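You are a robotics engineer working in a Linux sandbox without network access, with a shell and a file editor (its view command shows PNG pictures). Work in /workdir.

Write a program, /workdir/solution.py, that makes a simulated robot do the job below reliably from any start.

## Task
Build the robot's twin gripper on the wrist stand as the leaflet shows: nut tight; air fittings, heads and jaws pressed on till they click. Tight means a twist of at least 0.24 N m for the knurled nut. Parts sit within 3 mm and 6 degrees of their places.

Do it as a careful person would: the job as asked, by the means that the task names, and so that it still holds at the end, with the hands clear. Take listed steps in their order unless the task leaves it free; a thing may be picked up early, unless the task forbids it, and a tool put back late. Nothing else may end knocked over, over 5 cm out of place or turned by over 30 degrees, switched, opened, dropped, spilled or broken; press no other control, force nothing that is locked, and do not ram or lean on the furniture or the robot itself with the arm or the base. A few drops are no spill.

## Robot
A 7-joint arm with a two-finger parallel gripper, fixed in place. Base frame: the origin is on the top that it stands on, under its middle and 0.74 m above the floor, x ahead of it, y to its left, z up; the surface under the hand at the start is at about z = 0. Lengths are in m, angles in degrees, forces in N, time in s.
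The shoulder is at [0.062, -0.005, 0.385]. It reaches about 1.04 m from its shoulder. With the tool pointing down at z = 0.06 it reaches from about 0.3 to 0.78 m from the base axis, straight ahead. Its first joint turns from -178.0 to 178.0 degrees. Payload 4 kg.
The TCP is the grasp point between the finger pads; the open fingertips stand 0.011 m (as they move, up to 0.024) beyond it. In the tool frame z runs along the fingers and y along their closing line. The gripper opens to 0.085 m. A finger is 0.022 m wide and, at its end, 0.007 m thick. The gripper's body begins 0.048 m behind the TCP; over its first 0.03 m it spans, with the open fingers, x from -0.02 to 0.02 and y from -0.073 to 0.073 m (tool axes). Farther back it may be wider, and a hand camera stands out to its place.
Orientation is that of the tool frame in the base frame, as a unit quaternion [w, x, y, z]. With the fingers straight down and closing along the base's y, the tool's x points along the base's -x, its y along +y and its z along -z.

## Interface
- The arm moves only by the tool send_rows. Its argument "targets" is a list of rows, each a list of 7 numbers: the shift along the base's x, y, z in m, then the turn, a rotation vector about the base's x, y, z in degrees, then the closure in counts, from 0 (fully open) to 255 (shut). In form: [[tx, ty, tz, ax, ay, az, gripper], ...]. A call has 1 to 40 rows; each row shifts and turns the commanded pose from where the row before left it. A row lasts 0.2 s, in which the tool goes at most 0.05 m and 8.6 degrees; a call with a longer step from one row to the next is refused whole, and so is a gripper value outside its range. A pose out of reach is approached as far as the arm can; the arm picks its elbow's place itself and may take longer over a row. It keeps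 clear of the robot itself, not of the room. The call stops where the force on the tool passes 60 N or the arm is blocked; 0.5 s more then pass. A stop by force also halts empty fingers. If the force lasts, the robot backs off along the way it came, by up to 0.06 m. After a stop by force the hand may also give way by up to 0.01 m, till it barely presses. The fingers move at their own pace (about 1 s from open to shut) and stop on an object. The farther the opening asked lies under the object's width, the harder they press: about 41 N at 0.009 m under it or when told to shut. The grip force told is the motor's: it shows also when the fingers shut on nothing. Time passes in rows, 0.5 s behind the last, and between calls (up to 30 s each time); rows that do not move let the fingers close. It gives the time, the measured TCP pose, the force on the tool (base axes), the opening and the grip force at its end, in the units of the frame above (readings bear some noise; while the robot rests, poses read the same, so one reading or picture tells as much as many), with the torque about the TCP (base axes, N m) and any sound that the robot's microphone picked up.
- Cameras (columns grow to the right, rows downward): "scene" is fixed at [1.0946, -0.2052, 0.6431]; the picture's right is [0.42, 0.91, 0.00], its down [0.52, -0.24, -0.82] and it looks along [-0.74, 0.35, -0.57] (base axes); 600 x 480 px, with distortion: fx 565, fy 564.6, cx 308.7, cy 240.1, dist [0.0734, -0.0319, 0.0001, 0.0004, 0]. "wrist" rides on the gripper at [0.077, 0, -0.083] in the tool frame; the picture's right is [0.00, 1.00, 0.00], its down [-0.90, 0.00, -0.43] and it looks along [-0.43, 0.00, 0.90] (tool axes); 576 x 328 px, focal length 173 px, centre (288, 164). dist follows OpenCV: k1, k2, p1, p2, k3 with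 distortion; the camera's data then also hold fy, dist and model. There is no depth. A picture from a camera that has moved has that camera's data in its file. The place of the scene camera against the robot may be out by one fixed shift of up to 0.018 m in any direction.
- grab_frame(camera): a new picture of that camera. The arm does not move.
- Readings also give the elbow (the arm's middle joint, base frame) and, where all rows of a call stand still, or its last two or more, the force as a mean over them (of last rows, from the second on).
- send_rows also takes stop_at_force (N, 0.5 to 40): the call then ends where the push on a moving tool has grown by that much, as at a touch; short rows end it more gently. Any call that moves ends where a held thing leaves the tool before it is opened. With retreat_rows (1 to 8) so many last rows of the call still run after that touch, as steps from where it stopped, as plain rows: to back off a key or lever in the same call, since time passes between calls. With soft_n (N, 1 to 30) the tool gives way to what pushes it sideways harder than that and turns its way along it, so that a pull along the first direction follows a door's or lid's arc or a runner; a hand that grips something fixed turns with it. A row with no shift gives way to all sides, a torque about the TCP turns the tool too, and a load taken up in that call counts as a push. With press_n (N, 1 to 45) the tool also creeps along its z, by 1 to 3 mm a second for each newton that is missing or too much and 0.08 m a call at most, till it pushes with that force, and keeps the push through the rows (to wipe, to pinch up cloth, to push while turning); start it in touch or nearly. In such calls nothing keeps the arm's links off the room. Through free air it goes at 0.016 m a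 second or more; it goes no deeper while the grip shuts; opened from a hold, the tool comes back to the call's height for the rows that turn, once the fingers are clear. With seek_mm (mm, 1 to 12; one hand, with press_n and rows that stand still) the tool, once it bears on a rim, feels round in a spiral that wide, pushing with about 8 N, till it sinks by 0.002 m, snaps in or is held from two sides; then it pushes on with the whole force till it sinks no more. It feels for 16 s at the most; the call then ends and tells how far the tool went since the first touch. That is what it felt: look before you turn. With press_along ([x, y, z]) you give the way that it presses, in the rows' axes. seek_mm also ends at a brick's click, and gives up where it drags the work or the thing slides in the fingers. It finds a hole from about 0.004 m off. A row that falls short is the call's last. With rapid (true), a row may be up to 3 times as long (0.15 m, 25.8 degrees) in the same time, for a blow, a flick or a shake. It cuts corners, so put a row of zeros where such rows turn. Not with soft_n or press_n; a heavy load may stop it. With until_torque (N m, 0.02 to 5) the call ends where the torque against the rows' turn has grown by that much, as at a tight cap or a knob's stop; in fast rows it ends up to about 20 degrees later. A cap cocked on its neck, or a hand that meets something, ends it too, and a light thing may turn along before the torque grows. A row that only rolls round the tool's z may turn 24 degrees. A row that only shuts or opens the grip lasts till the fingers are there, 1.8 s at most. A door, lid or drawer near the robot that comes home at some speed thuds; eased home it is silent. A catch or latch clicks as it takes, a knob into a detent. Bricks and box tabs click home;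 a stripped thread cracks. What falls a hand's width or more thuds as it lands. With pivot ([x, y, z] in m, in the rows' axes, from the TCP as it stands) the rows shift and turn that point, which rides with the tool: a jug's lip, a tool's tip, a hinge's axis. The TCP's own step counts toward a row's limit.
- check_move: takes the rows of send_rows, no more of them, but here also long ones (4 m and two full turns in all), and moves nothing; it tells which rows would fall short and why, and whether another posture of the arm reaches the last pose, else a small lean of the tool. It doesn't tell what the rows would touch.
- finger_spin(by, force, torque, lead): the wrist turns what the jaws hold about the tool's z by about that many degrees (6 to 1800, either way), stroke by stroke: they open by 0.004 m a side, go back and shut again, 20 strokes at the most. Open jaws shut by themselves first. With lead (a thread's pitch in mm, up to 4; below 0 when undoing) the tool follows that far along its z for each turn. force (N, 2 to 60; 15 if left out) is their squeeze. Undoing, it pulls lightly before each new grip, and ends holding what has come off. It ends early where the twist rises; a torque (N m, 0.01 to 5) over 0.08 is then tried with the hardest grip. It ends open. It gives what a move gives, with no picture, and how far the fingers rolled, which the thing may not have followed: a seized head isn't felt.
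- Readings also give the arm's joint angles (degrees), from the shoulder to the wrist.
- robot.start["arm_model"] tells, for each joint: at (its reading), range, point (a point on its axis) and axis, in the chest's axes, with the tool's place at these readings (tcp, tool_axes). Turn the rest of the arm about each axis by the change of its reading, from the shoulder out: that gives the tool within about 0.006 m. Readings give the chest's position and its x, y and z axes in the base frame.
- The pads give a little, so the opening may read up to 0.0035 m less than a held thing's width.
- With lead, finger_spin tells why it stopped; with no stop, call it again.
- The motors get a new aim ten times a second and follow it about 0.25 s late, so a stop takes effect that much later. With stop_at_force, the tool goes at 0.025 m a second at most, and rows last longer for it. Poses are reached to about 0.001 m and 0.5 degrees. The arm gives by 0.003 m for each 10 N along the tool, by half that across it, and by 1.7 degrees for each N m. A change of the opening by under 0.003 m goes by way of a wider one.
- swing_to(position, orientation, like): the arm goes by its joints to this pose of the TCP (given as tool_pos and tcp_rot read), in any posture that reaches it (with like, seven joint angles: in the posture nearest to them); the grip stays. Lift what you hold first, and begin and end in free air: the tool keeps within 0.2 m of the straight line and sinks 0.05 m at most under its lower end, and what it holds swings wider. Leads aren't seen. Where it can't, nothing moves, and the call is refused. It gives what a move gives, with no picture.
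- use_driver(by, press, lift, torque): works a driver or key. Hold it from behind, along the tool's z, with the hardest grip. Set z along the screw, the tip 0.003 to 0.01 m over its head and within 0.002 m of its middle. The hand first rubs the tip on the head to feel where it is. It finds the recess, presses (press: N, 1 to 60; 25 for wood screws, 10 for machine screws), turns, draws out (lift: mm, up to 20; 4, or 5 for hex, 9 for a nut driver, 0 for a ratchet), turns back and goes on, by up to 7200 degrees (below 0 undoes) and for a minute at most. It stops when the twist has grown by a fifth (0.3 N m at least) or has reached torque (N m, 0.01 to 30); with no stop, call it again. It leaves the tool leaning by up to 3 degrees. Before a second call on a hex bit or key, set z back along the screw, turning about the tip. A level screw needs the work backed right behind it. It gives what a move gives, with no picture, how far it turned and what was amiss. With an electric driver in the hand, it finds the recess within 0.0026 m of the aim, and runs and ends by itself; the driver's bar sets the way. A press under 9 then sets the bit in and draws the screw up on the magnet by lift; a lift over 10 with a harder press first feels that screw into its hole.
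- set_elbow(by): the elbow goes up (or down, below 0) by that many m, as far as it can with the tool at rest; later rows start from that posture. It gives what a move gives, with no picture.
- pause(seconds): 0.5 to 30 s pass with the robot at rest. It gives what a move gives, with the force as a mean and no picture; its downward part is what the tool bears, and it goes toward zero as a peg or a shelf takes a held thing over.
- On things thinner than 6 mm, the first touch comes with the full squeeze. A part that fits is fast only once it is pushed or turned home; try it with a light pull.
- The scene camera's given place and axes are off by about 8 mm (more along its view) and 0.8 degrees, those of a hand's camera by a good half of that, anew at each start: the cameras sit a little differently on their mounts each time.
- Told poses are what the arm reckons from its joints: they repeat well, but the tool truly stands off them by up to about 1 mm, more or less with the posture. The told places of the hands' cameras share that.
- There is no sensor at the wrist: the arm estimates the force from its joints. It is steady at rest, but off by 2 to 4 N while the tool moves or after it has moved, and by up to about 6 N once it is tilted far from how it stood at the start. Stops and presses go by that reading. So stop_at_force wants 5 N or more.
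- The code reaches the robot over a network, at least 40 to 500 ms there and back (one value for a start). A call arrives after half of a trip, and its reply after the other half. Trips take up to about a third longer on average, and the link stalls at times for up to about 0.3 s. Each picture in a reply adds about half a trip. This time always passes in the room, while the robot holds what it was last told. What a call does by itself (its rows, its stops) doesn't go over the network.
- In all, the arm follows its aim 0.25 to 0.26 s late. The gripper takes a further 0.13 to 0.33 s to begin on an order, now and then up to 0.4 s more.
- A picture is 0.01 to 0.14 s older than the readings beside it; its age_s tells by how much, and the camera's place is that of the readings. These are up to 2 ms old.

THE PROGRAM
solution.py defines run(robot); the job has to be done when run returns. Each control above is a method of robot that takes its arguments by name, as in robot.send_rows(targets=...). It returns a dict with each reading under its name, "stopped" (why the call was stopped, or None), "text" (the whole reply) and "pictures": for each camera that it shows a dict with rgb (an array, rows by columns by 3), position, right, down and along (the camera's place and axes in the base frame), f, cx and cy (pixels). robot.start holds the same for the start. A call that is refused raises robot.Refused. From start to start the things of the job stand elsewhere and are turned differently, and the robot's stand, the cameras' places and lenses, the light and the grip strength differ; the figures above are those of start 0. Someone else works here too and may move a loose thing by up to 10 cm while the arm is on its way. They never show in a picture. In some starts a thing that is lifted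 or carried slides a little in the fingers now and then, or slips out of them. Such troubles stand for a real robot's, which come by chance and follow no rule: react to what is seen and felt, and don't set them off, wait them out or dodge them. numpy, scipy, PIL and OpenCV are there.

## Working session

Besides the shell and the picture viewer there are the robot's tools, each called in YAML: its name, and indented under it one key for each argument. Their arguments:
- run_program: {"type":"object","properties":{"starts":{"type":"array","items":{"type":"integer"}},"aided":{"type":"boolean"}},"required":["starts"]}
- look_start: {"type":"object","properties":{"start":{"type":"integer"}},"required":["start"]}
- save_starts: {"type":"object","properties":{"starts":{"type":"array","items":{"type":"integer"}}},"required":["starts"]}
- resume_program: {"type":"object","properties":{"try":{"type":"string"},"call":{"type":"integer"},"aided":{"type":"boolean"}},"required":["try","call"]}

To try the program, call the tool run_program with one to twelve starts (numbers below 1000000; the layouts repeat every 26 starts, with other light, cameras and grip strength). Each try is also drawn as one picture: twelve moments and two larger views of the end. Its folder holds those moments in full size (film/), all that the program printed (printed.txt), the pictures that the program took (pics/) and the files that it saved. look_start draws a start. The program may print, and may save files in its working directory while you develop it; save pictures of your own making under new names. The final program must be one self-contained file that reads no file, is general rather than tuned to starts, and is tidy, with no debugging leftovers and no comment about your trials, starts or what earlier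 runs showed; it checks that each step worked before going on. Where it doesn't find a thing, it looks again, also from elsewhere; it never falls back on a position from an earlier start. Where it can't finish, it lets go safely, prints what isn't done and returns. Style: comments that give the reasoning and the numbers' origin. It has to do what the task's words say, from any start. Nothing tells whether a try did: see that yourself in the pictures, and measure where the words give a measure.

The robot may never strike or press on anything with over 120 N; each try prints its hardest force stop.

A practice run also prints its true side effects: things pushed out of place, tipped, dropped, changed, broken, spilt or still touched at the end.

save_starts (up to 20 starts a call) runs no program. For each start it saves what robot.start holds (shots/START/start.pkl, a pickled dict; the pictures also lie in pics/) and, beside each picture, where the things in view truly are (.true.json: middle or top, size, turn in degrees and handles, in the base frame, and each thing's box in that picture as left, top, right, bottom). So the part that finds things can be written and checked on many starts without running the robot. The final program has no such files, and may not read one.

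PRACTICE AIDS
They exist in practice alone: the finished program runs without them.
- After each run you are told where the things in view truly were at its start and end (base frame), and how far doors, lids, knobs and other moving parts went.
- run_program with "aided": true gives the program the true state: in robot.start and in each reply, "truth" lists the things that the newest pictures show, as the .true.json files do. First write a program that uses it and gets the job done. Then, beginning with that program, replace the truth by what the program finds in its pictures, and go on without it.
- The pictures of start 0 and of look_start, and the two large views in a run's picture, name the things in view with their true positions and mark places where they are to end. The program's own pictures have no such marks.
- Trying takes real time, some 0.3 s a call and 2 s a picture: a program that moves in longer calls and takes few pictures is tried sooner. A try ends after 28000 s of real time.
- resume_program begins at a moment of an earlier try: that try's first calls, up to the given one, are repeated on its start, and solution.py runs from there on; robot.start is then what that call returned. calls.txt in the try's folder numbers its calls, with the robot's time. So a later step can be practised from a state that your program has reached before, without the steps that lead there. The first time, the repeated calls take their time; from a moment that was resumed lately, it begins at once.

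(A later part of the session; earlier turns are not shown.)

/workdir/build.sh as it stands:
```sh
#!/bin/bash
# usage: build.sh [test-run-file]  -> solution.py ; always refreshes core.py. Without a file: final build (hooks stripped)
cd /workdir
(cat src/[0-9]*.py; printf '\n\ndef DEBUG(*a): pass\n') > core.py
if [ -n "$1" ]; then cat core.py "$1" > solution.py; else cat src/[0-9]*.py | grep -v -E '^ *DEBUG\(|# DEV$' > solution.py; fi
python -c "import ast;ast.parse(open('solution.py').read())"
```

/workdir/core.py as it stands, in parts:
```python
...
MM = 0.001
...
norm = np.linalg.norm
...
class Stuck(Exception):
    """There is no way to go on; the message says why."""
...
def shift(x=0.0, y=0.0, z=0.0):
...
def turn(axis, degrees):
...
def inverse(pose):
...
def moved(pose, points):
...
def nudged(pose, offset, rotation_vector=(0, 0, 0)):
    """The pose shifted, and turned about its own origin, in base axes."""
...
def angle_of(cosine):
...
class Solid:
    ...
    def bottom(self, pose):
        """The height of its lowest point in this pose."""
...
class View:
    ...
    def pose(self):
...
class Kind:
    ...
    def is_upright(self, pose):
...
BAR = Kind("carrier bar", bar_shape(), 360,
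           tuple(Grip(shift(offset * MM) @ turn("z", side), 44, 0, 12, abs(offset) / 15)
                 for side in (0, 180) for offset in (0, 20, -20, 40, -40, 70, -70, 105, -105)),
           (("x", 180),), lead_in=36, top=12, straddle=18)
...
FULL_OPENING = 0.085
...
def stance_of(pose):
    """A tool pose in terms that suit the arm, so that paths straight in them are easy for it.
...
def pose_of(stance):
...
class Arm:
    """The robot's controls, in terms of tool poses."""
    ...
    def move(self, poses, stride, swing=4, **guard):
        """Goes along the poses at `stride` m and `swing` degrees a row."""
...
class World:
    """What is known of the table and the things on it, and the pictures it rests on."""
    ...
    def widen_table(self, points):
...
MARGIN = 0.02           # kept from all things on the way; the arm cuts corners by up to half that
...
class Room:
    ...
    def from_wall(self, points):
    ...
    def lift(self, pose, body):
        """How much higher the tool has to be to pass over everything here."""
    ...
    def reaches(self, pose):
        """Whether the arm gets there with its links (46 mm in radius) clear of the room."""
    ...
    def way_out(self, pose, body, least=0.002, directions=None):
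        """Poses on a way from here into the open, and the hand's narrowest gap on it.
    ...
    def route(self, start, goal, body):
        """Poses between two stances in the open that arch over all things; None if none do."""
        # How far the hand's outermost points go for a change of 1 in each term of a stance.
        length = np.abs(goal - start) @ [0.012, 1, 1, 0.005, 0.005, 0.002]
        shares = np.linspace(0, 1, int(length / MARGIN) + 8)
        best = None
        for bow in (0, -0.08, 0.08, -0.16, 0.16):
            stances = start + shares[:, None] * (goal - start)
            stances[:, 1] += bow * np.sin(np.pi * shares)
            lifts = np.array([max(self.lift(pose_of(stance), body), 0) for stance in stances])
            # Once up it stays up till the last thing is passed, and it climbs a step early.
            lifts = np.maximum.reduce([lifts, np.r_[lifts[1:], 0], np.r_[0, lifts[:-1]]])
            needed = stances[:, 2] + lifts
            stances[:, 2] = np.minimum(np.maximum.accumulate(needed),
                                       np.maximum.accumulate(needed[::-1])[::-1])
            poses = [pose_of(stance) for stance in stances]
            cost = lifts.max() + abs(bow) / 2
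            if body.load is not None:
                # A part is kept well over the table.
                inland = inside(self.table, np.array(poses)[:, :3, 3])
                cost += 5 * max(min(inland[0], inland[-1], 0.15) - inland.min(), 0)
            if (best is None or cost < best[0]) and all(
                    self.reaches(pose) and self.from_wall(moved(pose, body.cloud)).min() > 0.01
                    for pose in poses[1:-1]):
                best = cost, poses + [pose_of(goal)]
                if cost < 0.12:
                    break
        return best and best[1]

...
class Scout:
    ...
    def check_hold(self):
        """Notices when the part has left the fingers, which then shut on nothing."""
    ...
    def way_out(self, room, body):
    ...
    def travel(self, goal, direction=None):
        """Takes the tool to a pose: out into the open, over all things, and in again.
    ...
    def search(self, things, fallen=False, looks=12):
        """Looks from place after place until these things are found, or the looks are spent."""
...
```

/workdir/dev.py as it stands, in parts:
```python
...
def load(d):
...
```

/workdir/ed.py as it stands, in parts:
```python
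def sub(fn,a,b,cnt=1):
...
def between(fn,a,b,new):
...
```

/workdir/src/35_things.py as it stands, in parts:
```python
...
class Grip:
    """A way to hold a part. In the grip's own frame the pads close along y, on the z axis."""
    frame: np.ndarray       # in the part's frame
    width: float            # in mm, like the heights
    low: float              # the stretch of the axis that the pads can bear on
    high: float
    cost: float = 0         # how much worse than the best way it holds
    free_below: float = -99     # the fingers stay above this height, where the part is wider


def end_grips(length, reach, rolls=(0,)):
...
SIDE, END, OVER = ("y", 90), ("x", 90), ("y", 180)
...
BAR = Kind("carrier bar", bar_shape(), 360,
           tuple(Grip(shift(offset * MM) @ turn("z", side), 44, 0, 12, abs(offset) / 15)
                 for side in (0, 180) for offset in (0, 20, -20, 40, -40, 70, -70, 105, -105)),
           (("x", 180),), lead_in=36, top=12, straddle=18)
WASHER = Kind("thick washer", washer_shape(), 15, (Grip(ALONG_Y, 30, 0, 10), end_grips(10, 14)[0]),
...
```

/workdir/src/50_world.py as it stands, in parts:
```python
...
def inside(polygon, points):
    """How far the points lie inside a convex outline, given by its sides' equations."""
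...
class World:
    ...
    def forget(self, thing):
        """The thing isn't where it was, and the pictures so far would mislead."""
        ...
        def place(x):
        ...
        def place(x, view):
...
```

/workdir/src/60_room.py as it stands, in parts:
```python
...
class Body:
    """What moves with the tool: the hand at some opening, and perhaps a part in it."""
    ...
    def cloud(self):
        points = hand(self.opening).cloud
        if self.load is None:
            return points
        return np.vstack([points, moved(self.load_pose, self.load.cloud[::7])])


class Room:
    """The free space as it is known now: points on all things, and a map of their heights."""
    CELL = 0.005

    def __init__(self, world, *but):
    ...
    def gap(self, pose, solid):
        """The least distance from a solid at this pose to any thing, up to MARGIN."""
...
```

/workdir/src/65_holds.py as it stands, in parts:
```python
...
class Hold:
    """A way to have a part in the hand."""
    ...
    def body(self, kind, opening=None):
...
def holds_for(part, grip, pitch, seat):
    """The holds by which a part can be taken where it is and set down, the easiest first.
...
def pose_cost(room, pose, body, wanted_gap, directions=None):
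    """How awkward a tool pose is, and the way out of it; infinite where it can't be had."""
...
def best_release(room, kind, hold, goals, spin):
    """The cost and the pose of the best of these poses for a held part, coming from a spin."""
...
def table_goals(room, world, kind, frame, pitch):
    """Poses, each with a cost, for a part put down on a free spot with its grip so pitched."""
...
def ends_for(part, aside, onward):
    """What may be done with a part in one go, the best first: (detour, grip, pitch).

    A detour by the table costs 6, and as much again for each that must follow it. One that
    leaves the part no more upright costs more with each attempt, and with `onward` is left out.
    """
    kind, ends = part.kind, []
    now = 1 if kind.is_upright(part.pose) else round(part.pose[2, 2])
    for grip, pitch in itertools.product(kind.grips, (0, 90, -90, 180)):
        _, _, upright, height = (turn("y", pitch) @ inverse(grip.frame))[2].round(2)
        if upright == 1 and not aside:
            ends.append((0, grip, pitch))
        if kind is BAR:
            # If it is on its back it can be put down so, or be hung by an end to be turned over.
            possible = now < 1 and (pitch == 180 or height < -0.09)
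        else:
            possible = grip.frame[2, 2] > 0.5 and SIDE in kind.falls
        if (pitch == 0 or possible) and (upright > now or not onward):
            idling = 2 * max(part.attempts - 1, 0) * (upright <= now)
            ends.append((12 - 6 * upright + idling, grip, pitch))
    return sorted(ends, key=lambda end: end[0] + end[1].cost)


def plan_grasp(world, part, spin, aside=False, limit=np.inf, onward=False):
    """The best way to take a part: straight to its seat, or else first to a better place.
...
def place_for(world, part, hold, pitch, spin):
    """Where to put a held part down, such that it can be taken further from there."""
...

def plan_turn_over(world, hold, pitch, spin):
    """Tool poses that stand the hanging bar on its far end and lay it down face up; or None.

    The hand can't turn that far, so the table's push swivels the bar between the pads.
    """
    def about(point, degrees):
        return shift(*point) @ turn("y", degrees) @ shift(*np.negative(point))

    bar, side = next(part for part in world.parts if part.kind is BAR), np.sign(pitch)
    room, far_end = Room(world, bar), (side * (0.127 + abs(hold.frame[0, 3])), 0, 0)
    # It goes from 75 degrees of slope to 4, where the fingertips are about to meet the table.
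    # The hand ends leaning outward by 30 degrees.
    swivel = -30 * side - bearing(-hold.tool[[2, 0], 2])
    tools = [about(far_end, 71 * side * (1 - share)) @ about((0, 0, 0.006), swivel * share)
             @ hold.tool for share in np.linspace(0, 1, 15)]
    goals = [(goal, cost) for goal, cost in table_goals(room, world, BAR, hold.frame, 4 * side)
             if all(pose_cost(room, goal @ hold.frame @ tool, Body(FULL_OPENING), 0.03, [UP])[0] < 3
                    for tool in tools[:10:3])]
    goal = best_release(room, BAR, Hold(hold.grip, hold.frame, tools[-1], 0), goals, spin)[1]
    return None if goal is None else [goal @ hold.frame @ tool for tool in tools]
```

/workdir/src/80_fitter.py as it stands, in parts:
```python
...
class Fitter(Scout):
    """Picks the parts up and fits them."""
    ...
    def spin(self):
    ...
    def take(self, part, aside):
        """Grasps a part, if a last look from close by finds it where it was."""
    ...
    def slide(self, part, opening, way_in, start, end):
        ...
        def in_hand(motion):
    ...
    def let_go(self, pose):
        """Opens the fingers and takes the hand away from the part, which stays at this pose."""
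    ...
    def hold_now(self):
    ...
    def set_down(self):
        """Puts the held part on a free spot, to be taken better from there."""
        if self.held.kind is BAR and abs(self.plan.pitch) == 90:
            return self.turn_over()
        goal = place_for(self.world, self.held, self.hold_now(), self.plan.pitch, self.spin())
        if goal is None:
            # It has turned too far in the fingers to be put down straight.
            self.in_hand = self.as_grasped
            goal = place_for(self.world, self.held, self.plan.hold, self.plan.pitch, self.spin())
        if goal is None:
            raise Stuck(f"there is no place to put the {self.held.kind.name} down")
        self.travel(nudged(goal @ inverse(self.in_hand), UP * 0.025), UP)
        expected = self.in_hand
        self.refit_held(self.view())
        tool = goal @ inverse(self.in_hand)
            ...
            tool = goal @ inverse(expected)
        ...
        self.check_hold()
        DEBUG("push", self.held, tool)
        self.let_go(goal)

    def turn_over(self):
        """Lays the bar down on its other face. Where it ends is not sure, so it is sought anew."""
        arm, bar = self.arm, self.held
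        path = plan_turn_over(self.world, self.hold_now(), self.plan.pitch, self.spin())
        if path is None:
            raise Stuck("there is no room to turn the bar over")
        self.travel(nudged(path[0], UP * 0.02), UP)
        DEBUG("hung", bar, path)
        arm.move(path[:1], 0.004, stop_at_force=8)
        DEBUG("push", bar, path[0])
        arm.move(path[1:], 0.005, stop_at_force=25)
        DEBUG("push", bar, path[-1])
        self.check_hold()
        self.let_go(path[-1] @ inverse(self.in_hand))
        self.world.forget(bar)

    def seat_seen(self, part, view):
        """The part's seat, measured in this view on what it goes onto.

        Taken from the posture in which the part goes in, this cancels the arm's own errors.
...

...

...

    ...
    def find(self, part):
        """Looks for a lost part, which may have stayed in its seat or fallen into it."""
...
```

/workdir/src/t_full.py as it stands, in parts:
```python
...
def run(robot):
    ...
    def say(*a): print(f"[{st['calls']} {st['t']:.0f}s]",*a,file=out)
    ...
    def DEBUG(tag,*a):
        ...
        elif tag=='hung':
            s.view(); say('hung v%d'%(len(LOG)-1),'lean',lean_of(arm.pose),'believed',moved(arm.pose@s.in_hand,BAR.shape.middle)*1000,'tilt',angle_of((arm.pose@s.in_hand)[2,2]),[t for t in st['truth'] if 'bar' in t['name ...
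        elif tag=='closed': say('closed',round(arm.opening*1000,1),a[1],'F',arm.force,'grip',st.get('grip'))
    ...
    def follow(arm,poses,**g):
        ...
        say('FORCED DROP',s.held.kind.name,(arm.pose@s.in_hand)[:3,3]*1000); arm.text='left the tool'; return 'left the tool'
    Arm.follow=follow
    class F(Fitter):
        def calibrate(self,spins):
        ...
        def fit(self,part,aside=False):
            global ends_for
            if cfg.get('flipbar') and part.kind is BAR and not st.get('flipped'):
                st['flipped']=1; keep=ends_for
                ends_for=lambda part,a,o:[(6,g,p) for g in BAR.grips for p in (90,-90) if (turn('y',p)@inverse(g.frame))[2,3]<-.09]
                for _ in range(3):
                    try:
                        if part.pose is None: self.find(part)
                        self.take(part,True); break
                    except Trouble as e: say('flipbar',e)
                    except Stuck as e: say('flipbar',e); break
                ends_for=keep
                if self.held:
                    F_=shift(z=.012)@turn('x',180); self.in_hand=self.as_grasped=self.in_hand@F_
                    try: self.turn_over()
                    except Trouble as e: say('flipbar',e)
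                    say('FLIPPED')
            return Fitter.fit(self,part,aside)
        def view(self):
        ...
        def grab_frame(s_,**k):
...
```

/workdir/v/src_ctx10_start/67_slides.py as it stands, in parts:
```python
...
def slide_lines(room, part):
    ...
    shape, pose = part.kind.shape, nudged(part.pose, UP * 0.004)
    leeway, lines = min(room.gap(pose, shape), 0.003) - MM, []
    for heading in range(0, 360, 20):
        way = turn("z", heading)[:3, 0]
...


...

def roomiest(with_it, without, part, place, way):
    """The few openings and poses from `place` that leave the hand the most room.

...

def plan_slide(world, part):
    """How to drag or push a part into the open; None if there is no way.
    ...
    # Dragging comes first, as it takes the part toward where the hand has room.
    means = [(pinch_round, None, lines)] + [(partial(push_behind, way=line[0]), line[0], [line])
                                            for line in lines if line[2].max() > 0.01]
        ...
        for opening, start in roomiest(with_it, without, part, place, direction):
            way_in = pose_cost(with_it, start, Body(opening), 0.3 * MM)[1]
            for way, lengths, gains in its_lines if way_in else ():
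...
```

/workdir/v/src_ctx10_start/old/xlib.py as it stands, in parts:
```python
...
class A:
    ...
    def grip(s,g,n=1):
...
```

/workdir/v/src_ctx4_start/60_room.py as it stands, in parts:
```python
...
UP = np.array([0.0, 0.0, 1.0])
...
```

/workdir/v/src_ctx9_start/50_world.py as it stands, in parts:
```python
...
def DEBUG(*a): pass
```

```bash
cd /workdir && python - <<'E'
s=open('src/t_full.py').read()
s=s.replace("    Arm.follow=follow\n","""    def follow2(arm,poses,**g):
        r=follow(arm,poses,**g)
        if cfg.get('barlog') and s.held and s.held.kind is BAR:
            T=[t for t in robot.grab_frame(camera='scene').get('truth',[])+robot.grab_frame(camera='wrist').get('truth',[]) if 'bar' in t['name']][:1]; b=arm.pose@s.in_hand
            say('   bar: tool z',round(arm.pose[2,3]*1000),'believed tilt',round(angle_of(b[2,2])),'low',round(BAR.shape.bottom(b)*1000),'true',[(t.get('tilt'),t['foot_top_z']) for t in T])
        return r
    Arm.follow=follow2
""")
open('src/t_full.py','w').write(s)
E
echo '{"cap":2000,"drop":0,"notight":1,"barlog":1,"until":"thick washer","resume":"/workdir/runs/034_start211/ck_72.pkl"}' > cfg.json; ./build.sh src/t_full.py; ls runs/034_start211/ck*
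```

```text
runs/034_start211/ck_200.pkl
runs/034_start211/ck_41.pkl
runs/034_start211/ck_57.pkl
runs/034_start211/ck_72.pkl
```

resume_program:
  try: "034_start211"
  call: 72
  aided: true

```text
start 211: the program ran to its end; ended at 249 s after 55 calls; force stops 0; side effects: none; picture: runs/037_start211/film.png
truly, at the start (base frame, m): thick dowel middle [0.565, -0.211, 0.016], turned 135.0 degrees; thin dowel middle [0.746, 0.037, 0.016], turned 121.0 degrees; carrier bar middle [0.015, -0.165, 0.011], turned -11.0 degrees; thick washer middle [0.271, -0.295, 0.005], turned -34.0 degrees; knurled nut middle [0.526, -0.097, 0.011], turned -82.0 degrees; air fitting middle [0.762, -0.113, 0.019], turned -131.0 degrees; air fitting middle [0.611, -0.27, 0.019], turned 175.0 degrees; blue gripper head middle [0.479, -0.022, 0.028], turned -102.0 degrees; black vee jaw middle [0.29, -0.043, 0.022], turned 112.0 degrees; black vee jaw middle [0.205, -0.231, 0.022], turned 131.0 degrees; orange gripper head middle [0.399, -0.299, 0.028], turned -174.0 degrees; white vee jaw middle [0.6, -0.166, 0.022], turned -75.0 degrees; white vee jaw middle [0.813, -0.152, 0.022], turned 8.0 degrees
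truly, at the end (base frame, m): thick dowel middle [0.369, -0.155, 0.063], turned 130.0 degrees; thin dowel middle [0.431, -0.155, 0.063], turned 95.0 degrees; carrier bar middle [0.401, -0.155, 0.071], turned 0.0 degrees; thick washer middle [0.271, -0.295, 0.005], turned -34.0 degrees; knurled nut middle [0.526, -0.097, 0.011], turned -82.0 degrees; air fitting middle [0.762, -0.113, 0.019], turned -131.0 degrees; air fitting middle [0.611, -0.27, 0.019], turned 175.0 degrees; blue gripper head middle [0.479, -0.022, 0.028], turned -102.0 degrees; black vee jaw middle [0.29, -0.043, 0.022], turned 112.0 degrees; black vee jaw middle [0.22, -0.247, 0.014], turned -48.0 degrees; orange gripper head middle [0.399, -0.299, 0.028], turned -174.0 degrees; white vee jaw middle [0.6, -0.166, 0.022], turned -75.0 degrees; white vee jaw middle [0.813, -0.152, 0.022], turned 8.0 degrees; leaflet middle [0.35, 0.152, 0.133], turned 3.0 degrees; dowel holder middle [0.67, -0.05, 0.008], turned 0.0 degrees
calls 111 t 249 cpu 9 seated 3 catches 0 unheard 0
```

```bash
cd /workdir && cat runs/037_start211/log.txt | cut -c1-200 | sed 's/the force on the tool changed.*//'
```

```text
[72 0s] STEP carrier bar cpu 1
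[80 179s] confirm v0 carrier bar [  13.6 -165.4    0. ] moved [ 1.2 -0.5  0. ] err (array([-0.2, -1. , -0.5]), -0.4) cost 17.1 lean 20 spin 40 seat False w44 off105 pitch 0
[83 187s] closed 44.0 None F [2.5 0.  0.7] grip 20.8
[84 187s] grasped v1 [0. 0. 0.] 0.77 err (array([ 0.6, -0. , -0.3]), 0.5)
[85 193s]    bar: tool z 63 believed tilt 0 low 36 true [(9, [0.0, 0.06])]
[89 202s]    bar: tool z 51 believed tilt 0 low 24 true [(6, [0.0, 0.047])]
[90 202s] held v2 [1.1 0.  2.6] 0.31 SLID [ 6.5  0.  10.5] 0.61 err (array([ 1.6,  0.6, -0.5]), 0.0)
[91 206s]    bar: tool z 46 believed tilt 7 low -8 true [(5, [0.0, 0.042])]
[92 209s]   * send_rows {'stop_at_force': 8} stopped in row 10: 
[92 209s]    bar: tool z 27 believed tilt 7 low -27 true [(0, [0.0, 0.021])]
[92 209s] push [ 0.2 -0.4  0.8] aim [0.  0.  0.8] F [1.6 0.8 2.4]  44.0
[99 220s] confirm v3 carrier bar [ 300. -420.    0.] moved [-1.2 -0.6  0. ] err (array([-0.2, -0.6, -0.5]), -0.1) cost 1.1 lean 0 spin 60 seat True w44 off0 pitch 0
[102 227s] closed 44.0 None F [1.6 0.8 0.9] grip 20.7
[103 227s] grasped v4 [0. 0. 0.] 0.74 err (array([-0. ,  0.7, -0.7]), 0.0)
[104 232s]    bar: tool z 145 believed tilt 0 low 121 true [(0, [0.121, 0.142])]
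[105 234s]    bar: tool z 132 believed tilt 0 low 108 true [(0, [0.108, 0.129])]
[106 234s] held v5 [-0.2  0.   0.3] 0.73  [-0.6  0.   1. ] 0.73 err (array([-0.9, -0.5, -0.8]), 0.0)
[106 234s] seat v5 [ 0.2  0.  -0.2 -0.2] 0.7 held err (array([-0.9, -0.5, -0.8]), 0.0)
[107 237s]    bar: tool z 124 believed tilt 0 low 100 true [(0, [0.101, 0.122])]
[107 237s] push [ 0.5  0.2 40.3] aim [ 0.  0. 40.] F [ 0.3 -1.3 -2.7]  44.0
[108 244s]   * send_rows {'stop_at_force': 10} stopped in row 25: 
[108 244s]    bar: tool z 84 believed tilt 0 low 59 true [(0, [0.06, 0.081])]
[108 244s] push [-0.2 -0.2 -0.4] aim [ 0.   0.  -0.4] F [-0.5 -0.3 -1.6]  44.0
[111 249s] height v6 [ 0.  -0.4 -0.8] 0.81 err (array([-1.2, -0.1, -0.5]), -0.1)
[111 249s] STEP thick washer cpu 9
[111 249s] UNTIL
```

```bash
cd /workdir && cp -r src v/src_ctx11_start && cat ed.py && head -30 t22.py t23.py t25.py t27.py t29.py | cut -c1-170
```

```text
def sub(fn,a,b,cnt=1):
    fn='/workdir/src/'+fn; s=open(fn).read(); assert a in s,(fn,a); open(fn,'w').write(s.replace(a,b,cnt))
def between(fn,a,b,new):
    fn='/workdir/src/'+fn; s=open(fn).read(); i=s.index(a); j=s.index(b,i) if b else len(s); open(fn,'w').write(s[:i]+new+s[j:])
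==> t22.py <==
# ideal-world rehearsal: how many set-downs from a random fallen pose to the seat
from t16 import *
import sys
rng=np.random.default_rng(int(sys.argv[1])); T0=time.time()
while time.time()-T0<float(sys.argv[2]):
    L=rng.integers(26); W=world_of(L); i=rng.choice([0,1,3,4,5,6,7,8,9,11])
    for p in W.parts[:i]:
        p.pose=W.seat_of(p) if p.kind is not NUT else nudged(W.seat_of(p),-UP*NUT_TRAVEL); p.seated=p.done=True
    p=W.parts[i]; rests=p.kind.rests(); k=rng.integers(1,len(rests))
    xy=rng.uniform([-.35,-.3],[.35,.3]); pose=W.stand.pose@shift(*xy)@turn('z',rng.uniform(0,360))@rests[k]
    room=Room(W,p)
    if room.gap(pose,p.kind.shape)<0.002 or inside(W.table,pose[:3,3])<.03 or norm(pose[:2,3]-SHOULDER[:2])<.17: continue
    p.pose=pose; out=f'L{L} {i}.{k} {(xy*1000).round()} r{norm(p.middle[:2]-SHOULDER[:2]):.2f}'; t=time.time(); p.attempts=1
    for n in range(8):
        p.attempts+=1; pl=plan_grasp(W,p,0)
        if pl.hold is None:
            s=plan_slide(W,p)
            if s is None: out+=' STUCK'; break
            p.pose=nudged(p.pose,(s[3]-s[2])[:3,3]); out+=' slide'; continue
        out+=f' {pl.cost:.0f}'
        if pl.to_seat: break
        g=place_for(W,p,pl.hold,pl.pitch,0)
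        if g is None: out+=' NOPLACE'; break
        p.pose=g; out+='uls'[1-round(g[2,2])] if not p.kind.is_upright(g) else 'u'
    else: out+=' LOOP'
    print(out,f'{time.time()-t:.0f}s',flush=True)

==> t23.py <==
from dev import *
import re,sys
np.set_printoptions(precision=2,suppress=True,linewidth=200)
rows=[]
for d in sorted(glob.glob('runs/02[3-7]_start*')):
    name=d.split('/')[1]
    try: log=open(d+'/log.txt').read()
    except: continue
    hits=re.findall(r'confirm v(\d+) (black vee jaw|white vee jaw|knurled nut|air fitting|\w+ gripper head) \[([^\]]*)\]',log)
    L=None
    for i,kn,p in hits:
        if 'jaw' not in kn and len(sys.argv)<2: continue
        i=int(i); p=np.array(p.split(),float)/1000
        if L is None:
            try: W,L=state(name,i)
            except Exception: break
        for t,q in zip(W.things,L[i]['poses']): t.pose=q
        part=min((t for t in W.parts if t.kind.name==kn and t.pose is not None),key=lambda t:norm(t.pose[:3,3]-p))
        ts=[t for t in L[i]['truth'] or [] if t['name']==kn]
        if not ts: continue
        t=min(ts,key=lambda t:norm(t['centre']-part.middle))
        if norm(t['centre']-part.middle)>.004: continue
        ev=[W.evidence(vw(W,L[i]),part)]; out=[]
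        def D(*a):
            if not isinstance(a[0],str): out.append(a[2:5])
        core.DEBUG=D
        free=not part.kind.lies_flat(part.pose)
        a=W.judge(part,part.pose,ev,free,.4)[0]; b=W.judge(part,part.pose@part.kind.end_for_end,ev,free,.4)[0]
        rows.append((b/max(a,1),name,i,kn,t['tilt'],round(part.pose[2,2],1),round(a),round(b),np.array(out).tolist() and np.array(out).round(2).tolist()))
rows.sort(key=lambda r:-r[0])

==> t25.py <==
from dev import *
import re,sys
def lastdrop(name):
    log=open(f'runs/{name}/log.txt').read()
    return int(re.findall(r'\[(\d+) \d+s\] PRINT Trying again: the .* slipped',log)[-1])
if __name__=='__main__':
  im=Image.new('RGB',(1600,1200))
  for r,(name,kn) in enumerate((('030_start192','blue gripper head'),('030_start193','blue gripper head'),('030_start195','carrier bar'))):
    c=lastdrop(name); W,L=state(name,-1); i0=next(i for i,l in enumerate(L) if l['call']>c)
    print(name,c,i0,len(L))
    for k in range(4):
        W,L=state(name,i0+k); l=L[i0+k]; t=[t for t in l['truth'] if t['name']==kn]; print(t)
        if t: im.paste(around(vw(W,l),[(x.kind.shape,x.pose) for x in W.known() if x.kind is not MOUNT],t[0]['centre'],half=100,scale=2),(k*400,r*400))
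  im.save('v/a.png')

==> t27.py <==
from dev import *
for k in KINDS.values(): print(k.name, round(k.shape.radius,3), [round(moved(r,k.shape.middle)[2],3) for r in k.rests()])

==> t29.py <==
from dev import *
import re,sys
np.set_printoptions(precision=2,suppress=True,linewidth=200)
rows=[]
for d in sorted(glob.glob('runs/02[3-7]_start*')+glob.glob('runs/03[01]_start*')):
    name=d.split('/')[1]
    try: log=open(d+'/log.txt').read()
    except: continue
    hits=re.findall(r'confirm v(\d+) (black vee jaw|white vee jaw) \[([^\]]*)\] moved (\[[^\]]*\]|None)',log)
    L=None
    for i,kn,p,mv in hits:
        i=int(i); p=np.array(p.split(),float)/1000
        if p[2]<.001: continue
        if L is None:
            try: W,L=state(name,i)
            except Exception: break
        for t,q in zip(W.things,L[i]['poses']): t.pose=q
        part=min((t for t in W.parts if t.kind.name==kn and t.pose is not None),key=lambda t:norm(t.pose[:3,3]-p)); part.last_seen=p
        j=i
        while j>i-4 and L[j-1]['held'] is None: j-=1
        ev=[W.evidence(vw(W,l),part) for l in L[j:i+1]]
        free=not part.kind.lies_flat(part.pose)
        a,pose=W.judge(part,part.pose,ev[-1:],free,.4); b=W.judge(part,pose@part.kind.end_for_end,ev[-1:],free,.4)[0]
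        A=W.judge(part,pose,ev,free,.4)[0]; B=W.judge(part,pose@part.kind.end_for_end,ev,free,.4)[0]
        rows.append((b/max(a,1),round(B/max(A,1),2),name,i,len(ev),kn,round(part.pose[2,2],1),round(a),mv))
rows.sort(key=lambda r:-max(r[:2]))
print(len(rows))
for r in rows[:24]: print(round(r[0],2),*r[1:])
```

```bash
cd /workdir
python - <<'E'
from ed import *
sub('35_things.py','''    free_below: float = -99     # the fingers stay above this height, where the part is wider
''','''    free_below: float = -99     # the fingers stay above this height, where the part is wider
    hangs: bool = False         # so far off the middle that the part swivels between the pads
''')
sub('35_things.py','''           tuple(Grip(shift(offset * MM) @ turn("z", side), 44, 0, 12, abs(offset) / 15)
                 for side in (0, 180) for offset in (0, 20, -20, 40, -40, 70, -70, 105, -105)),
''','''           tuple(Grip(shift(offset * MM) @ turn("z", side), 44, 0, 12, 1.5 * (offset != 0),
                      hangs=abs(offset) > 20)
                 for side in (0, 180) for offset in (0, 20, -20, 105, -105)),
''')
sub('60_room.py','''        if self.load is None:
            return points
        return np.vstack([points, moved(self.load_pose, self.load.cloud[::7])])
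''','''        if self.load is None:
            return points
        if norm(self.load_pose[:3, 3]) > 0.08:
            # Held by an end, the bar hangs down at any angle that the pads' friction allows.
            rod = np.array(list(itertools.product([0], (-0.022, 0.022), (0.12, 0.18, 0.245))))
            return np.vstack([points, *(moved(turn("y", swivel), rod)
                                        for swivel in range(-50, 51, 5))])
        return np.vstack([points, moved(self.load_pose, self.load.cloud[::7])])
''')
between('65_holds.py','''    for grip, pitch in itertools.product(kind.grips, (0, 90, -90, 180)):''','''    return sorted(ends,''','''    for grip, pitch in itertools.product(kind.grips, (0, 90, -90, 180)):
        upright = round((turn("y", pitch) @ inverse(grip.frame))[2, 2])
        if grip.hangs:
            # This is the one way to get the bar off its back.
            ends += [(6, grip, pitch)] if now < 1 and pitch == 180 else []
            continue
        if upright == 1 and not aside:
            ends.append((0, grip, pitch))
        can_lie = grip.frame[2, 2] > 0.5 and SIDE in kind.falls
        if (pitch == 0 or can_lie) and (upright > now or not onward):
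            idling = 2 * max(part.attempts - 1, 0) * (upright <= now)
            ends.append((12 - 6 * upright + idling, grip, pitch))
''')
between('65_holds.py','def plan_turn_over',None,'''def plan_turn_over(world, hold, spin):
    """Tool poses that lay the hanging bar down face up; None if there is no room for that.

    The first three swing it past the vertical: friction lets it stay 8 to 27 degrees off. The
    rest set its far end on the table and lower the near one, while it swivels between the pads.
    """
    room = Room(world, next(part for part in world.parts if part.kind is BAR))
    side = np.sign(inverse(hold.frame)[0, 3])
    far_end = np.array([side * (0.127 + abs(hold.frame[0, 3])), 0, 0])
    pivot = shift(z=0.006)

    def tool(slope, lean):
        return (shift(*far_end) @ turn("y", side * slope) @ shift(*-far_end) @ pivot
                @ turn("y", -side * (slope + lean)) @ POINTING_DOWN
                @ shift(*-(inverse(hold.tool) @ pivot)[:3, 3]))

    # At a slope of 4 degrees the fingertips are about to meet the table.
    tools = ([nudged(tool(84, lean), UP * 0.045) for lean in (-25, 0, 30)]
             + [tool(slope, 30) for slope in np.linspace(84, 4, 17)])

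    def has_room(goal):
        # On its way down, the far end may pass up to 80 mm beyond its place.
        further = goal @ hold.frame @ shift(side * 0.08)
        return (inside(world.table, moved(goal @ hold.frame, far_end)) > 0.02
                and room.gap(further @ inverse(hold.frame), BAR.shape) > 0.012
                and all(pose_cost(room, goal @ hold.frame @ pose, Body(FULL_OPENING), 0.03,
                                  [UP])[0] < 3 for pose in tools[:12:2]))

    goals = [goal for goal in table_goals(room, world, BAR, hold.frame, 0) if has_room(goal[0])]
    goal = best_release(room, BAR, Hold(hold.grip, hold.frame, tools[-1], 0), goals, spin)[1]
    return None if goal is None else [goal @ hold.frame @ pose for pose in tools]


''')
sub('80_fitter.py','if self.held.kind is BAR and abs(self.plan.pitch) == 90:','if self.plan.hold.grip.hangs:')
between('80_fitter.py','    def turn_over(self):','    def seat_seen','''    def turn_over(self):
        """Lays the hanging bar down face up. Where it ends is not sure, so it is sought anew."""
        arm, bar = self.arm, self.held
        path = plan_turn_over(self.world, self.hold_now(), self.spin())
        if path is None:
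            raise Stuck("there is no room to turn the bar over")
        self.travel(path[0], UP)
        arm.move(path[1:3], 0.01, 3)
        DEBUG("hung", bar, path)
        arm.move(path[3:4], 0.004, stop_at_force=8)
        DEBUG("push", bar, path[3])
        arm.move(path[4:], 0.005, stop_at_force=25)
        DEBUG("push", bar, path[-1])
        self.check_hold()
        # It now lies under the hand, on whichever side its far end was.
        self.let_go(self.arm.pose @ self.in_hand)
        self.world.forget(bar)

''')
E
grep -n "def forget" -A22 src/50_world.py; grep -n "def piles" -A16 src/50_world.py; cat t16.py | head -30
```

```text
165:    def forget(self, thing):
166-        """The thing isn't where it was, and the pictures so far would mislead."""
167-        thing.last_seen, thing.pose = thing.middle, None
168-        thing.seated = thing.done = False
169-        self.views = []
170-
171-    def widen_table(self, points):
172-        points = np.vstack([self.table_corners, points])
173-        if len(points) > 3:
174-            hull = ConvexHull(points)
175-            self.table_corners, self.table = points[hull.vertices], hull.equations
176-
177-    def add_view(self, view):
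178-        """Takes a view in; a loose thing that it shows to be gone is forgotten."""
179-        self.widen_table(table_points(view.bare, view.focal, view.centre, view.pose))
180-
181-        def contradicts(evidence):
182-            agreement, judged, facing = match_colours(thing.kind.shape, thing.pose[None],
183-                                                      [evidence], 200)[:, 0]
184-            return judged > max(60, facing / 2) and agreement < 0
185-
186-        # The first test is quick, but takes no account of what may hide the thing.
187-        rough = self.evidence(view, *self.things)
154:    def piles(self, *but):
155-        """Points as high as a part that fell may now reach, on the table or on what is near."""
156-        for part in self.missing():
157-            # A part is carried at least 30 mm up. A head on its end is 84 mm tall.
158-            if part.last_seen is not None and part.last_seen[2] > 0.03:
159-                points = np.vstack([table_grid(self.table, 0.02)]
160-                                   + [moved(thing.pose, thing.kind.shape.cloud)
161-                                      for thing in self.known(self.mount, self.leaflet, *but)])
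162-                yield (points[norm((points - part.last_seen)[:, :2], axis=1) < 0.15]
163-                       + UP * min(2 * part.kind.shape.radius, 0.084))
164-
165-    def forget(self, thing):
166-        """The thing isn't where it was, and the pictures so far would mislead."""
167-        thing.last_seen, thing.pose = thing.middle, None
168-        thing.seated = thing.done = False
169-        self.views = []
170-
from dev import *
def world_of(L):
    for pat in ('024','021','020'):
        for d in sorted(glob.glob(f'runs/{pat}_start*')):
            if int(d.split('start')[1])%26==L and os.path.exists(d+'/world.pkl'):
                w=pickle.load(open(d+'/world.pkl','rb'))
                W=World(); W.camera.mount=w['mount']; W.wall=w['wall']; W.widen_table(w['table'])
                for t,p in zip(W.things[:4],w['poses']): t.pose=p
                return W
import os
if __name__=='__main__':
  np.set_printoptions(precision=0,suppress=True,linewidth=200)
  for L in range(26):
    W=world_of(L); r=[norm(W.seat_of(p)[:2,3]-SHOULDER[:2])*1000 for p in W.parts]
    print(L,np.array(r)[[4,5,6,7,8]],'rel yaw',round(wrapped(bearing(W.stand.pose[:,0])-bearing(W.stand.pose[:3,3]-SHOULDER))))
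```

```bash
cd /workdir && python - <<'E'
from ed import *
sub('65_holds.py','''    """Tool poses that lay the hanging bar down face up; None if there is no room for that.

    The first three swing''','''    """A place for the hanging bar, face up, and tool poses that lay it there; or None.

    The first three swing''')
sub('65_holds.py','return None if goal is None else [goal @ hold.frame @ pose for pose in tools]','return None if goal is None else (goal, [goal @ hold.frame @ pose for pose in tools])')
sub('80_fitter.py','''        path = plan_turn_over(self.world, self.hold_now(), self.spin())
        if path is None:
            raise Stuck("there is no room to turn the bar over")
''','''        plan = plan_turn_over(self.world, self.hold_now(), self.spin())
        if plan is None:
            raise Stuck("there is no room to turn the bar over")
        goal, path = plan
''')
sub('80_fitter.py','''        # It now lies under the hand, on whichever side its far end was.
        self.let_go(self.arm.pose @ self.in_hand)
''','''        self.let_go(goal)
''')
sub('67_slides.py','''    leeway, lines = min(room.gap(pose, shape), 0.003) - MM, []
''','''    # A long part needs more room, as an error in its turn tells at its ends.
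    leeway, lines = min(room.gap(pose, shape), max(shape.radius / 12, 0.003)) - MM, []
''')
sub('67_slides.py','''def plan_slide(world, part):''','''def grips_in_place(room, part):
    """For each grip that would not do to lift the part, an opening and a pose to drag it by."""
    for grip in part.kind.grips:
        opening = grip.width * MM + 0.012
        holds = holds_for(part, grip, 0 if part.kind.is_upright(part.pose) else 180, False)
        for hold in holds if grip.hangs else ():
            pose = part.pose @ hold.frame @ hold.tool
            if pose_cost(room, pose, Body(opening), 0.006)[0] < 3:
                yield opening, pose
                break


def plan_slide(world, part):''')
between('67_slides.py','''    means = [(pinch_round, None, lines)]''','''            way_in = pose_cost''','''    means = [(grips_in_place(with_it, part), lines),
             (roomiest(with_it, without, part, pinch_round), lines)]
    means += [(roomiest(with_it, without, part, partial(push_behind, way=line[0]), line[0]), [line])
              for line in lines if line[2].max() > 0.01]
    for starts, its_lines in means:
        for opening, start in starts:
''')
sub('67_slides.py','def roomiest(with_it, without, part, place, way):','def roomiest(with_it, without, part, place, way=None):')
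s=open('src/t_full.py').read()
a=s.index("            if cfg.get('flipbar')"); b=s.index("            return Fitter.fit(self,part,aside)")
s=s[:a]+'''            if cfg.get('flipbar') and part.kind is BAR and not st.get('flipped'):
                st['flipped']=1; keep=ends_for
                ends_for=lambda part,a,o:[(6,g,0) for g in BAR.grips if g.hangs]
                for _ in range(3):
                    try:
                        if part.pose is None: self.find(part)
                        self.take(part,True); break
                    except Trouble as e: say('flipbar',e)
                    except Stuck as e: say('flipbar',e); break
                ends_for=keep
                if self.held:
                    F_=shift(z=.012)@turn('x',180); self.in_hand=self.as_grasped=self.in_hand@F_
                    try: self.turn_over()
                    except Trouble as e: say('flipbar',e)
                    say('FLIPPED')
'''+s[b:]
s=s.replace("'believed',moved(arm.pose@s.in_hand,BAR.shape.middle)*1000,'tilt',angle_of((arm.pose@s.in_hand)[2,2]),[t for t in st['truth'] if 'bar' in t['name']])","[(t['tilt'],t['foot_top_z']) for t in st['truth'] if 'bar' in t['name']])")
open('src/t_full.py','w').write(s)
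E
./build.sh src/t_full.py
cat > t31.py <<'E'
# every layout: what happens at the bar step (ideal world), face up and on its back
from dev import *
import os,sys,re
for L in map(int,sys.argv[1:]) if len(sys.argv)>1 else range(26):
    d=[d for pat in ('024','021','020') for d in sorted(glob.glob(f'runs/{pat}_start*')) if int(d.split('start')[1])%26==L and os.path.exists(d+'/world.pkl')][0]
    c=int(re.search(r'\[(\d+) \d+s\] STEP carrier',open(d+'/log.txt').read()).group(1))
    out=f'L{L}'
    for back in (0,1):
        w=pickle.load(open(f'{d}/ck_{c}.pkl','rb')); W=World(); W.camera.mount=w['mount']; W.wall=w['wall']; W.widen_table(w['table'])
        for t,p,q in zip(W.things,w['poses'],w['seated']): t.pose=p; t.seated=t.done=q
        p=W.parts[2]; t0=time.time(); out+=' |'
        if p.pose is None: continue
        if back: p.pose=p.pose@shift(z=.021)@turn('x',180)
        for n in range(5):
            p.attempts+=1; pl=plan_grasp(W,p,0)
            if pl.hold is None:
                s=plan_slide(W,p)
                if s is None: out+=' STUCK'; break
                p.pose=nudged(p.pose,(s[3]-s[2])[:3,3]); out+=f' slide(o{s[0]*1000:.0f},{norm((s[3]-s[2])[:3,3])*1000:.0f})'; continue
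            out+=f' {pl.cost:.0f}/{pl.hold.grip.frame[0,3]*1000:.0f}'
            if pl.to_seat: break
            if pl.hold.grip.hangs:
                r=plan_turn_over(W,pl.hold,0)
                if r is None: out+=' NOTURN'; break
                room=Room(W,p); body=pl.hold.body(BAR); g=p.pose@pl.hold.frame@pl.hold.tool
                wo=room.way_out(g,body,.002,[UP])[0]; wi=room.way_out(r[1][0],body,MM,[UP])[0]
                rt=wo and wi and room.route(stance_of(wo[-1]),stance_of(wi[-1]),body)
                out+=f' turn(top {max(x[2,3] for x in rt):.2f})' if rt else f' NOROUTE{bool(wo)}{bool(wi)}'; p.pose=r[0]
            else:
                g=place_for(W,p,pl.hold,pl.pitch,0)
                if g is None: out+=' NOPLACE'; break
                p.pose=g; out+=' put'
        out+=f' {time.time()-t0:.0f}s'
    print(out,flush=True)
E
export OMP_NUM_THREADS=1; (python t31.py $(seq 0 12) > v/a.txt 2>&1 & python t31.py $(seq 13 25) > v/b.txt 2>&1; wait); cat v/a.txt v/b.txt
```

```text
L0 | 3/0 0s | 8/105 turn(top 0.36) 2/0 1s
L1 | 1/0 0s | 8/105 turn(top 0.35) 1/0 1s
L2 | 1/0 0s | 8/105 turn(top 0.41) 2/0 1s
L3 | slide(o56,95) 2/0 1s | slide(o56,95) 8/-105 turn(top 0.29) 1/0 9s
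L4 | 2/0 0s | 8/-105 turn(top 0.36) 1/0 1s
L5 | 13/20 put 2/0 3s | 8/-105 turn(top 0.36) 1/0 1s
L6 | 1/0 0s | 8/105 turn(top 0.36) 2/0 1s
L7 | 3/0 1s | 8/-105 NOROUTEFalseTrue 1/0 2s
L8 | 1/0 0s | 8/105 turn(top 0.36) 2/0 2s
L9 | 13/0 put 2/0 1s | 10/-105 turn(top 0.32) 1/0 1s
L10 | 3/0 0s | 9/105 turn(top 0.35) 1/0 1s
L11 | 2/0 0s | 8/-105 turn(top 0.34) 1/0 1s
L12 | 2/0 0s | 9/105 NOROUTEFalseTrue 2/0 1s
L13 | 2/0 0s | 8/-105 NOROUTETrueTrue 1/0 1s
L14 | 2/0 0s | 8/105 turn(top 0.32) 1/0 1s
L15 | 1/0 0s | 8/-105 NOROUTEFalseTrue 2/0 1s
L16 | 8/0 0s | 9/105 turn(top 0.32) 2/0 1s
L17 | 2/0 0s | 8/105 turn(top 0.36) 1/0 1s
L18 | 1/0 0s | 8/105 turn(top 0.50) 2/0 1s
L19 | 1/0 0s | 9/105 turn(top 0.36) 1/0 2s
L20 | 13/20 put 1/0 0s | 10/105 turn(top 0.32) 2/0 1s
L21 | 1/0 0s | 8/105 turn(top 0.36) 2/0 2s
L22 | 4/0 0s | 8/105 turn(top 0.36) 1/0 1s
L23 | 1/0 0s | 8/-105 NOROUTEFalseTrue 2/0 1s
L24 | 1/0 0s | 8/105 turn(top 0.41) 2/0 1s
L25 | 6/0 0s | 9/105 turn(top 0.31) 2/0 1s
```

```bash
cd /workdir && export OMP_NUM_THREADS=1 && sed -i 's/wo=room.way_out(g,body,.002,\[UP\])/wo=room.way_out(g,body,.002,[UP,-g[:3,2],-g[:3,2]*[1,1,.3]])/; s/if rt else f. NOROUTE{bool(wo)}{bool(wi)}./if rt else f" NOROUTE {wo and stance_of(wo[-1]).round(2)} {wi and stance_of(wi[-1]).round(2)} leaf {W.leaflet.middle.round(2)}"/' t31.py && sed -i '2a np.set_printoptions(suppress=True,linewidth=200)' t31.py && python t31.py 7 12 13 15 23
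```

```text
L7 | 3/0 1s | 8/-105 turn(top 0.37) 1/0 2s
L12 | 2/0 0s | 9/105 turn(top 0.32) 2/0 1s
L13 | 2/0 0s | 8/-105 NOROUTE [95.31  0.48  0.28 -0.    0.    7.8 ] [120.58   0.49   0.29 -15.88  19.31  39.42] leaf [0.36 0.54 0.13] 1/0 1s
L15 | 1/0 0s | 8/-105 turn(top 0.41) 2/0 2s
L23 | 1/0 0s | 8/-105 turn(top 0.33) 2/0 1s
```

```bash
cd /workdir && export OMP_NUM_THREADS=1 && python - <<'E'
from ed import *
between('65_holds.py','    def has_room(goal):','    goals = [goal for goal in table_goals(room, world, BAR','''    swept = moved(tools[0], hold.body(BAR).cloud)

    def has_room(goal):
        frame = goal @ hold.frame
        # On its way down, the far end may pass up to 80 mm beyond its place.
        return (inside(world.table, moved(frame, far_end)) > MARGIN
                and room.from_wall(moved(frame, swept)).min() > MARGIN
                and room.gap(nudged(goal, frame[:3, 0] * side * 0.08), BAR.shape) > 0.012
                and all(pose_cost(room, frame @ pose, Body(FULL_OPENING), 0.03, [UP])[0] < 3
                        for pose in tools[:12:2]))

''')
sub('65_holds.py','''17)])

    swept''','''17)])
    swept''')
E
./build.sh src/t_full.py; (python t31.py $(seq 0 12) > v/a.txt 2>&1 & python t31.py $(seq 13 25) > v/b.txt 2>&1; wait); cat v/a.txt v/b.txt | grep -v "| [0-9]*/-*105 turn(top 0\.[34].) [12]/0"; echo '{"cap":2000,"drop":0,"notight":1,"flipbar":1,"barlog":1,"until":"thick washer"}' > cfg.json
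```

```text
L3 | slide(o56,95) 2/0 1s | slide(o56,95) 8/-105 turn(top 0.29) 1/0 9s
L13 | 2/0 0s | 8/-105 NOROUTE [95.31  0.48  0.28 -0.    0.    7.8 ] [120.58   0.49   0.29 -15.88  19.31  39.42] leaf [0.36 0.54 0.13] 1/0 1s
L18 | 1/0 0s | 8/105 turn(top 0.50) 2/0 1s
```

```bash
cd /workdir && export OMP_NUM_THREADS=1 && python - <<'E'
import re
src=open('t31.py').read().replace("out+=f' turn(","""
                if not rt:
                    for st in np.linspace(stance_of(wo[-1]),stance_of(wi[-1]),8):
                        q=pose_of(st); lf=room.lift(q,body); q2=nudged(q,UP*max(lf,0)); print(st.round(2),round(lf,3),room.reaches(q2),round(room.from_wall(moved(q2,body.cloud)).min(),3))
                out+=f' turn(""")
import sys; sys.argv=['x','13']; exec(src)
E
```

```text
[95.31  0.48  0.28 -0.    0.    7.8 ] -0.006 True -0.019
[98.92  0.48  0.28 -2.27  2.76 12.32] -0.006 True 0.006
[102.53   0.48   0.28  -4.54   5.52  16.84] -0.007 True 0.035
[106.14   0.49   0.28  -6.8    8.28  21.36] -0.008 True 0.067
[109.75   0.49   0.29  -9.07  11.04  25.87] -0.009 True 0.101
[113.36   0.49   0.29 -11.34  13.79  30.39] -0.011 True 0.127
[116.97   0.49   0.29 -13.61  16.55  34.91] -0.012 True 0.146
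[120.58   0.49   0.29 -15.88  19.31  39.42] -0.014 True 0.167
L13 | 2/0 0s | 8/-105 NOROUTE [95.31  0.48  0.28 -0.    0.    7.8 ] [120.58   0.49   0.29 -15.88  19.31  39.42] leaf [0.36 0.54 0.13] 1/0 1s
```

```bash
cd /workdir && export OMP_NUM_THREADS=1 && python - <<'E'
from ed import *
sub('60_room.py','''        best = None
        for bow in''','''        best, leeway = None, min(self.from_wall(moved(pose_of(start), body.cloud)).min() - MM, 0.01)
        for bow in''')
sub('60_room.py','''                    self.reaches(pose) and self.from_wall(moved(pose, body.cloud)).min() > 0.01
''','''                    self.reaches(pose) and self.from_wall(moved(pose, body.cloud)).min() > leeway
''')
E
./build.sh src/t_full.py; python t31.py 13; awk 'length>100' core.py | grep -v DEBUG
```

```text
L13 | 2/0 0s | 8/-105 turn(top 0.29) 1/0 1s
```

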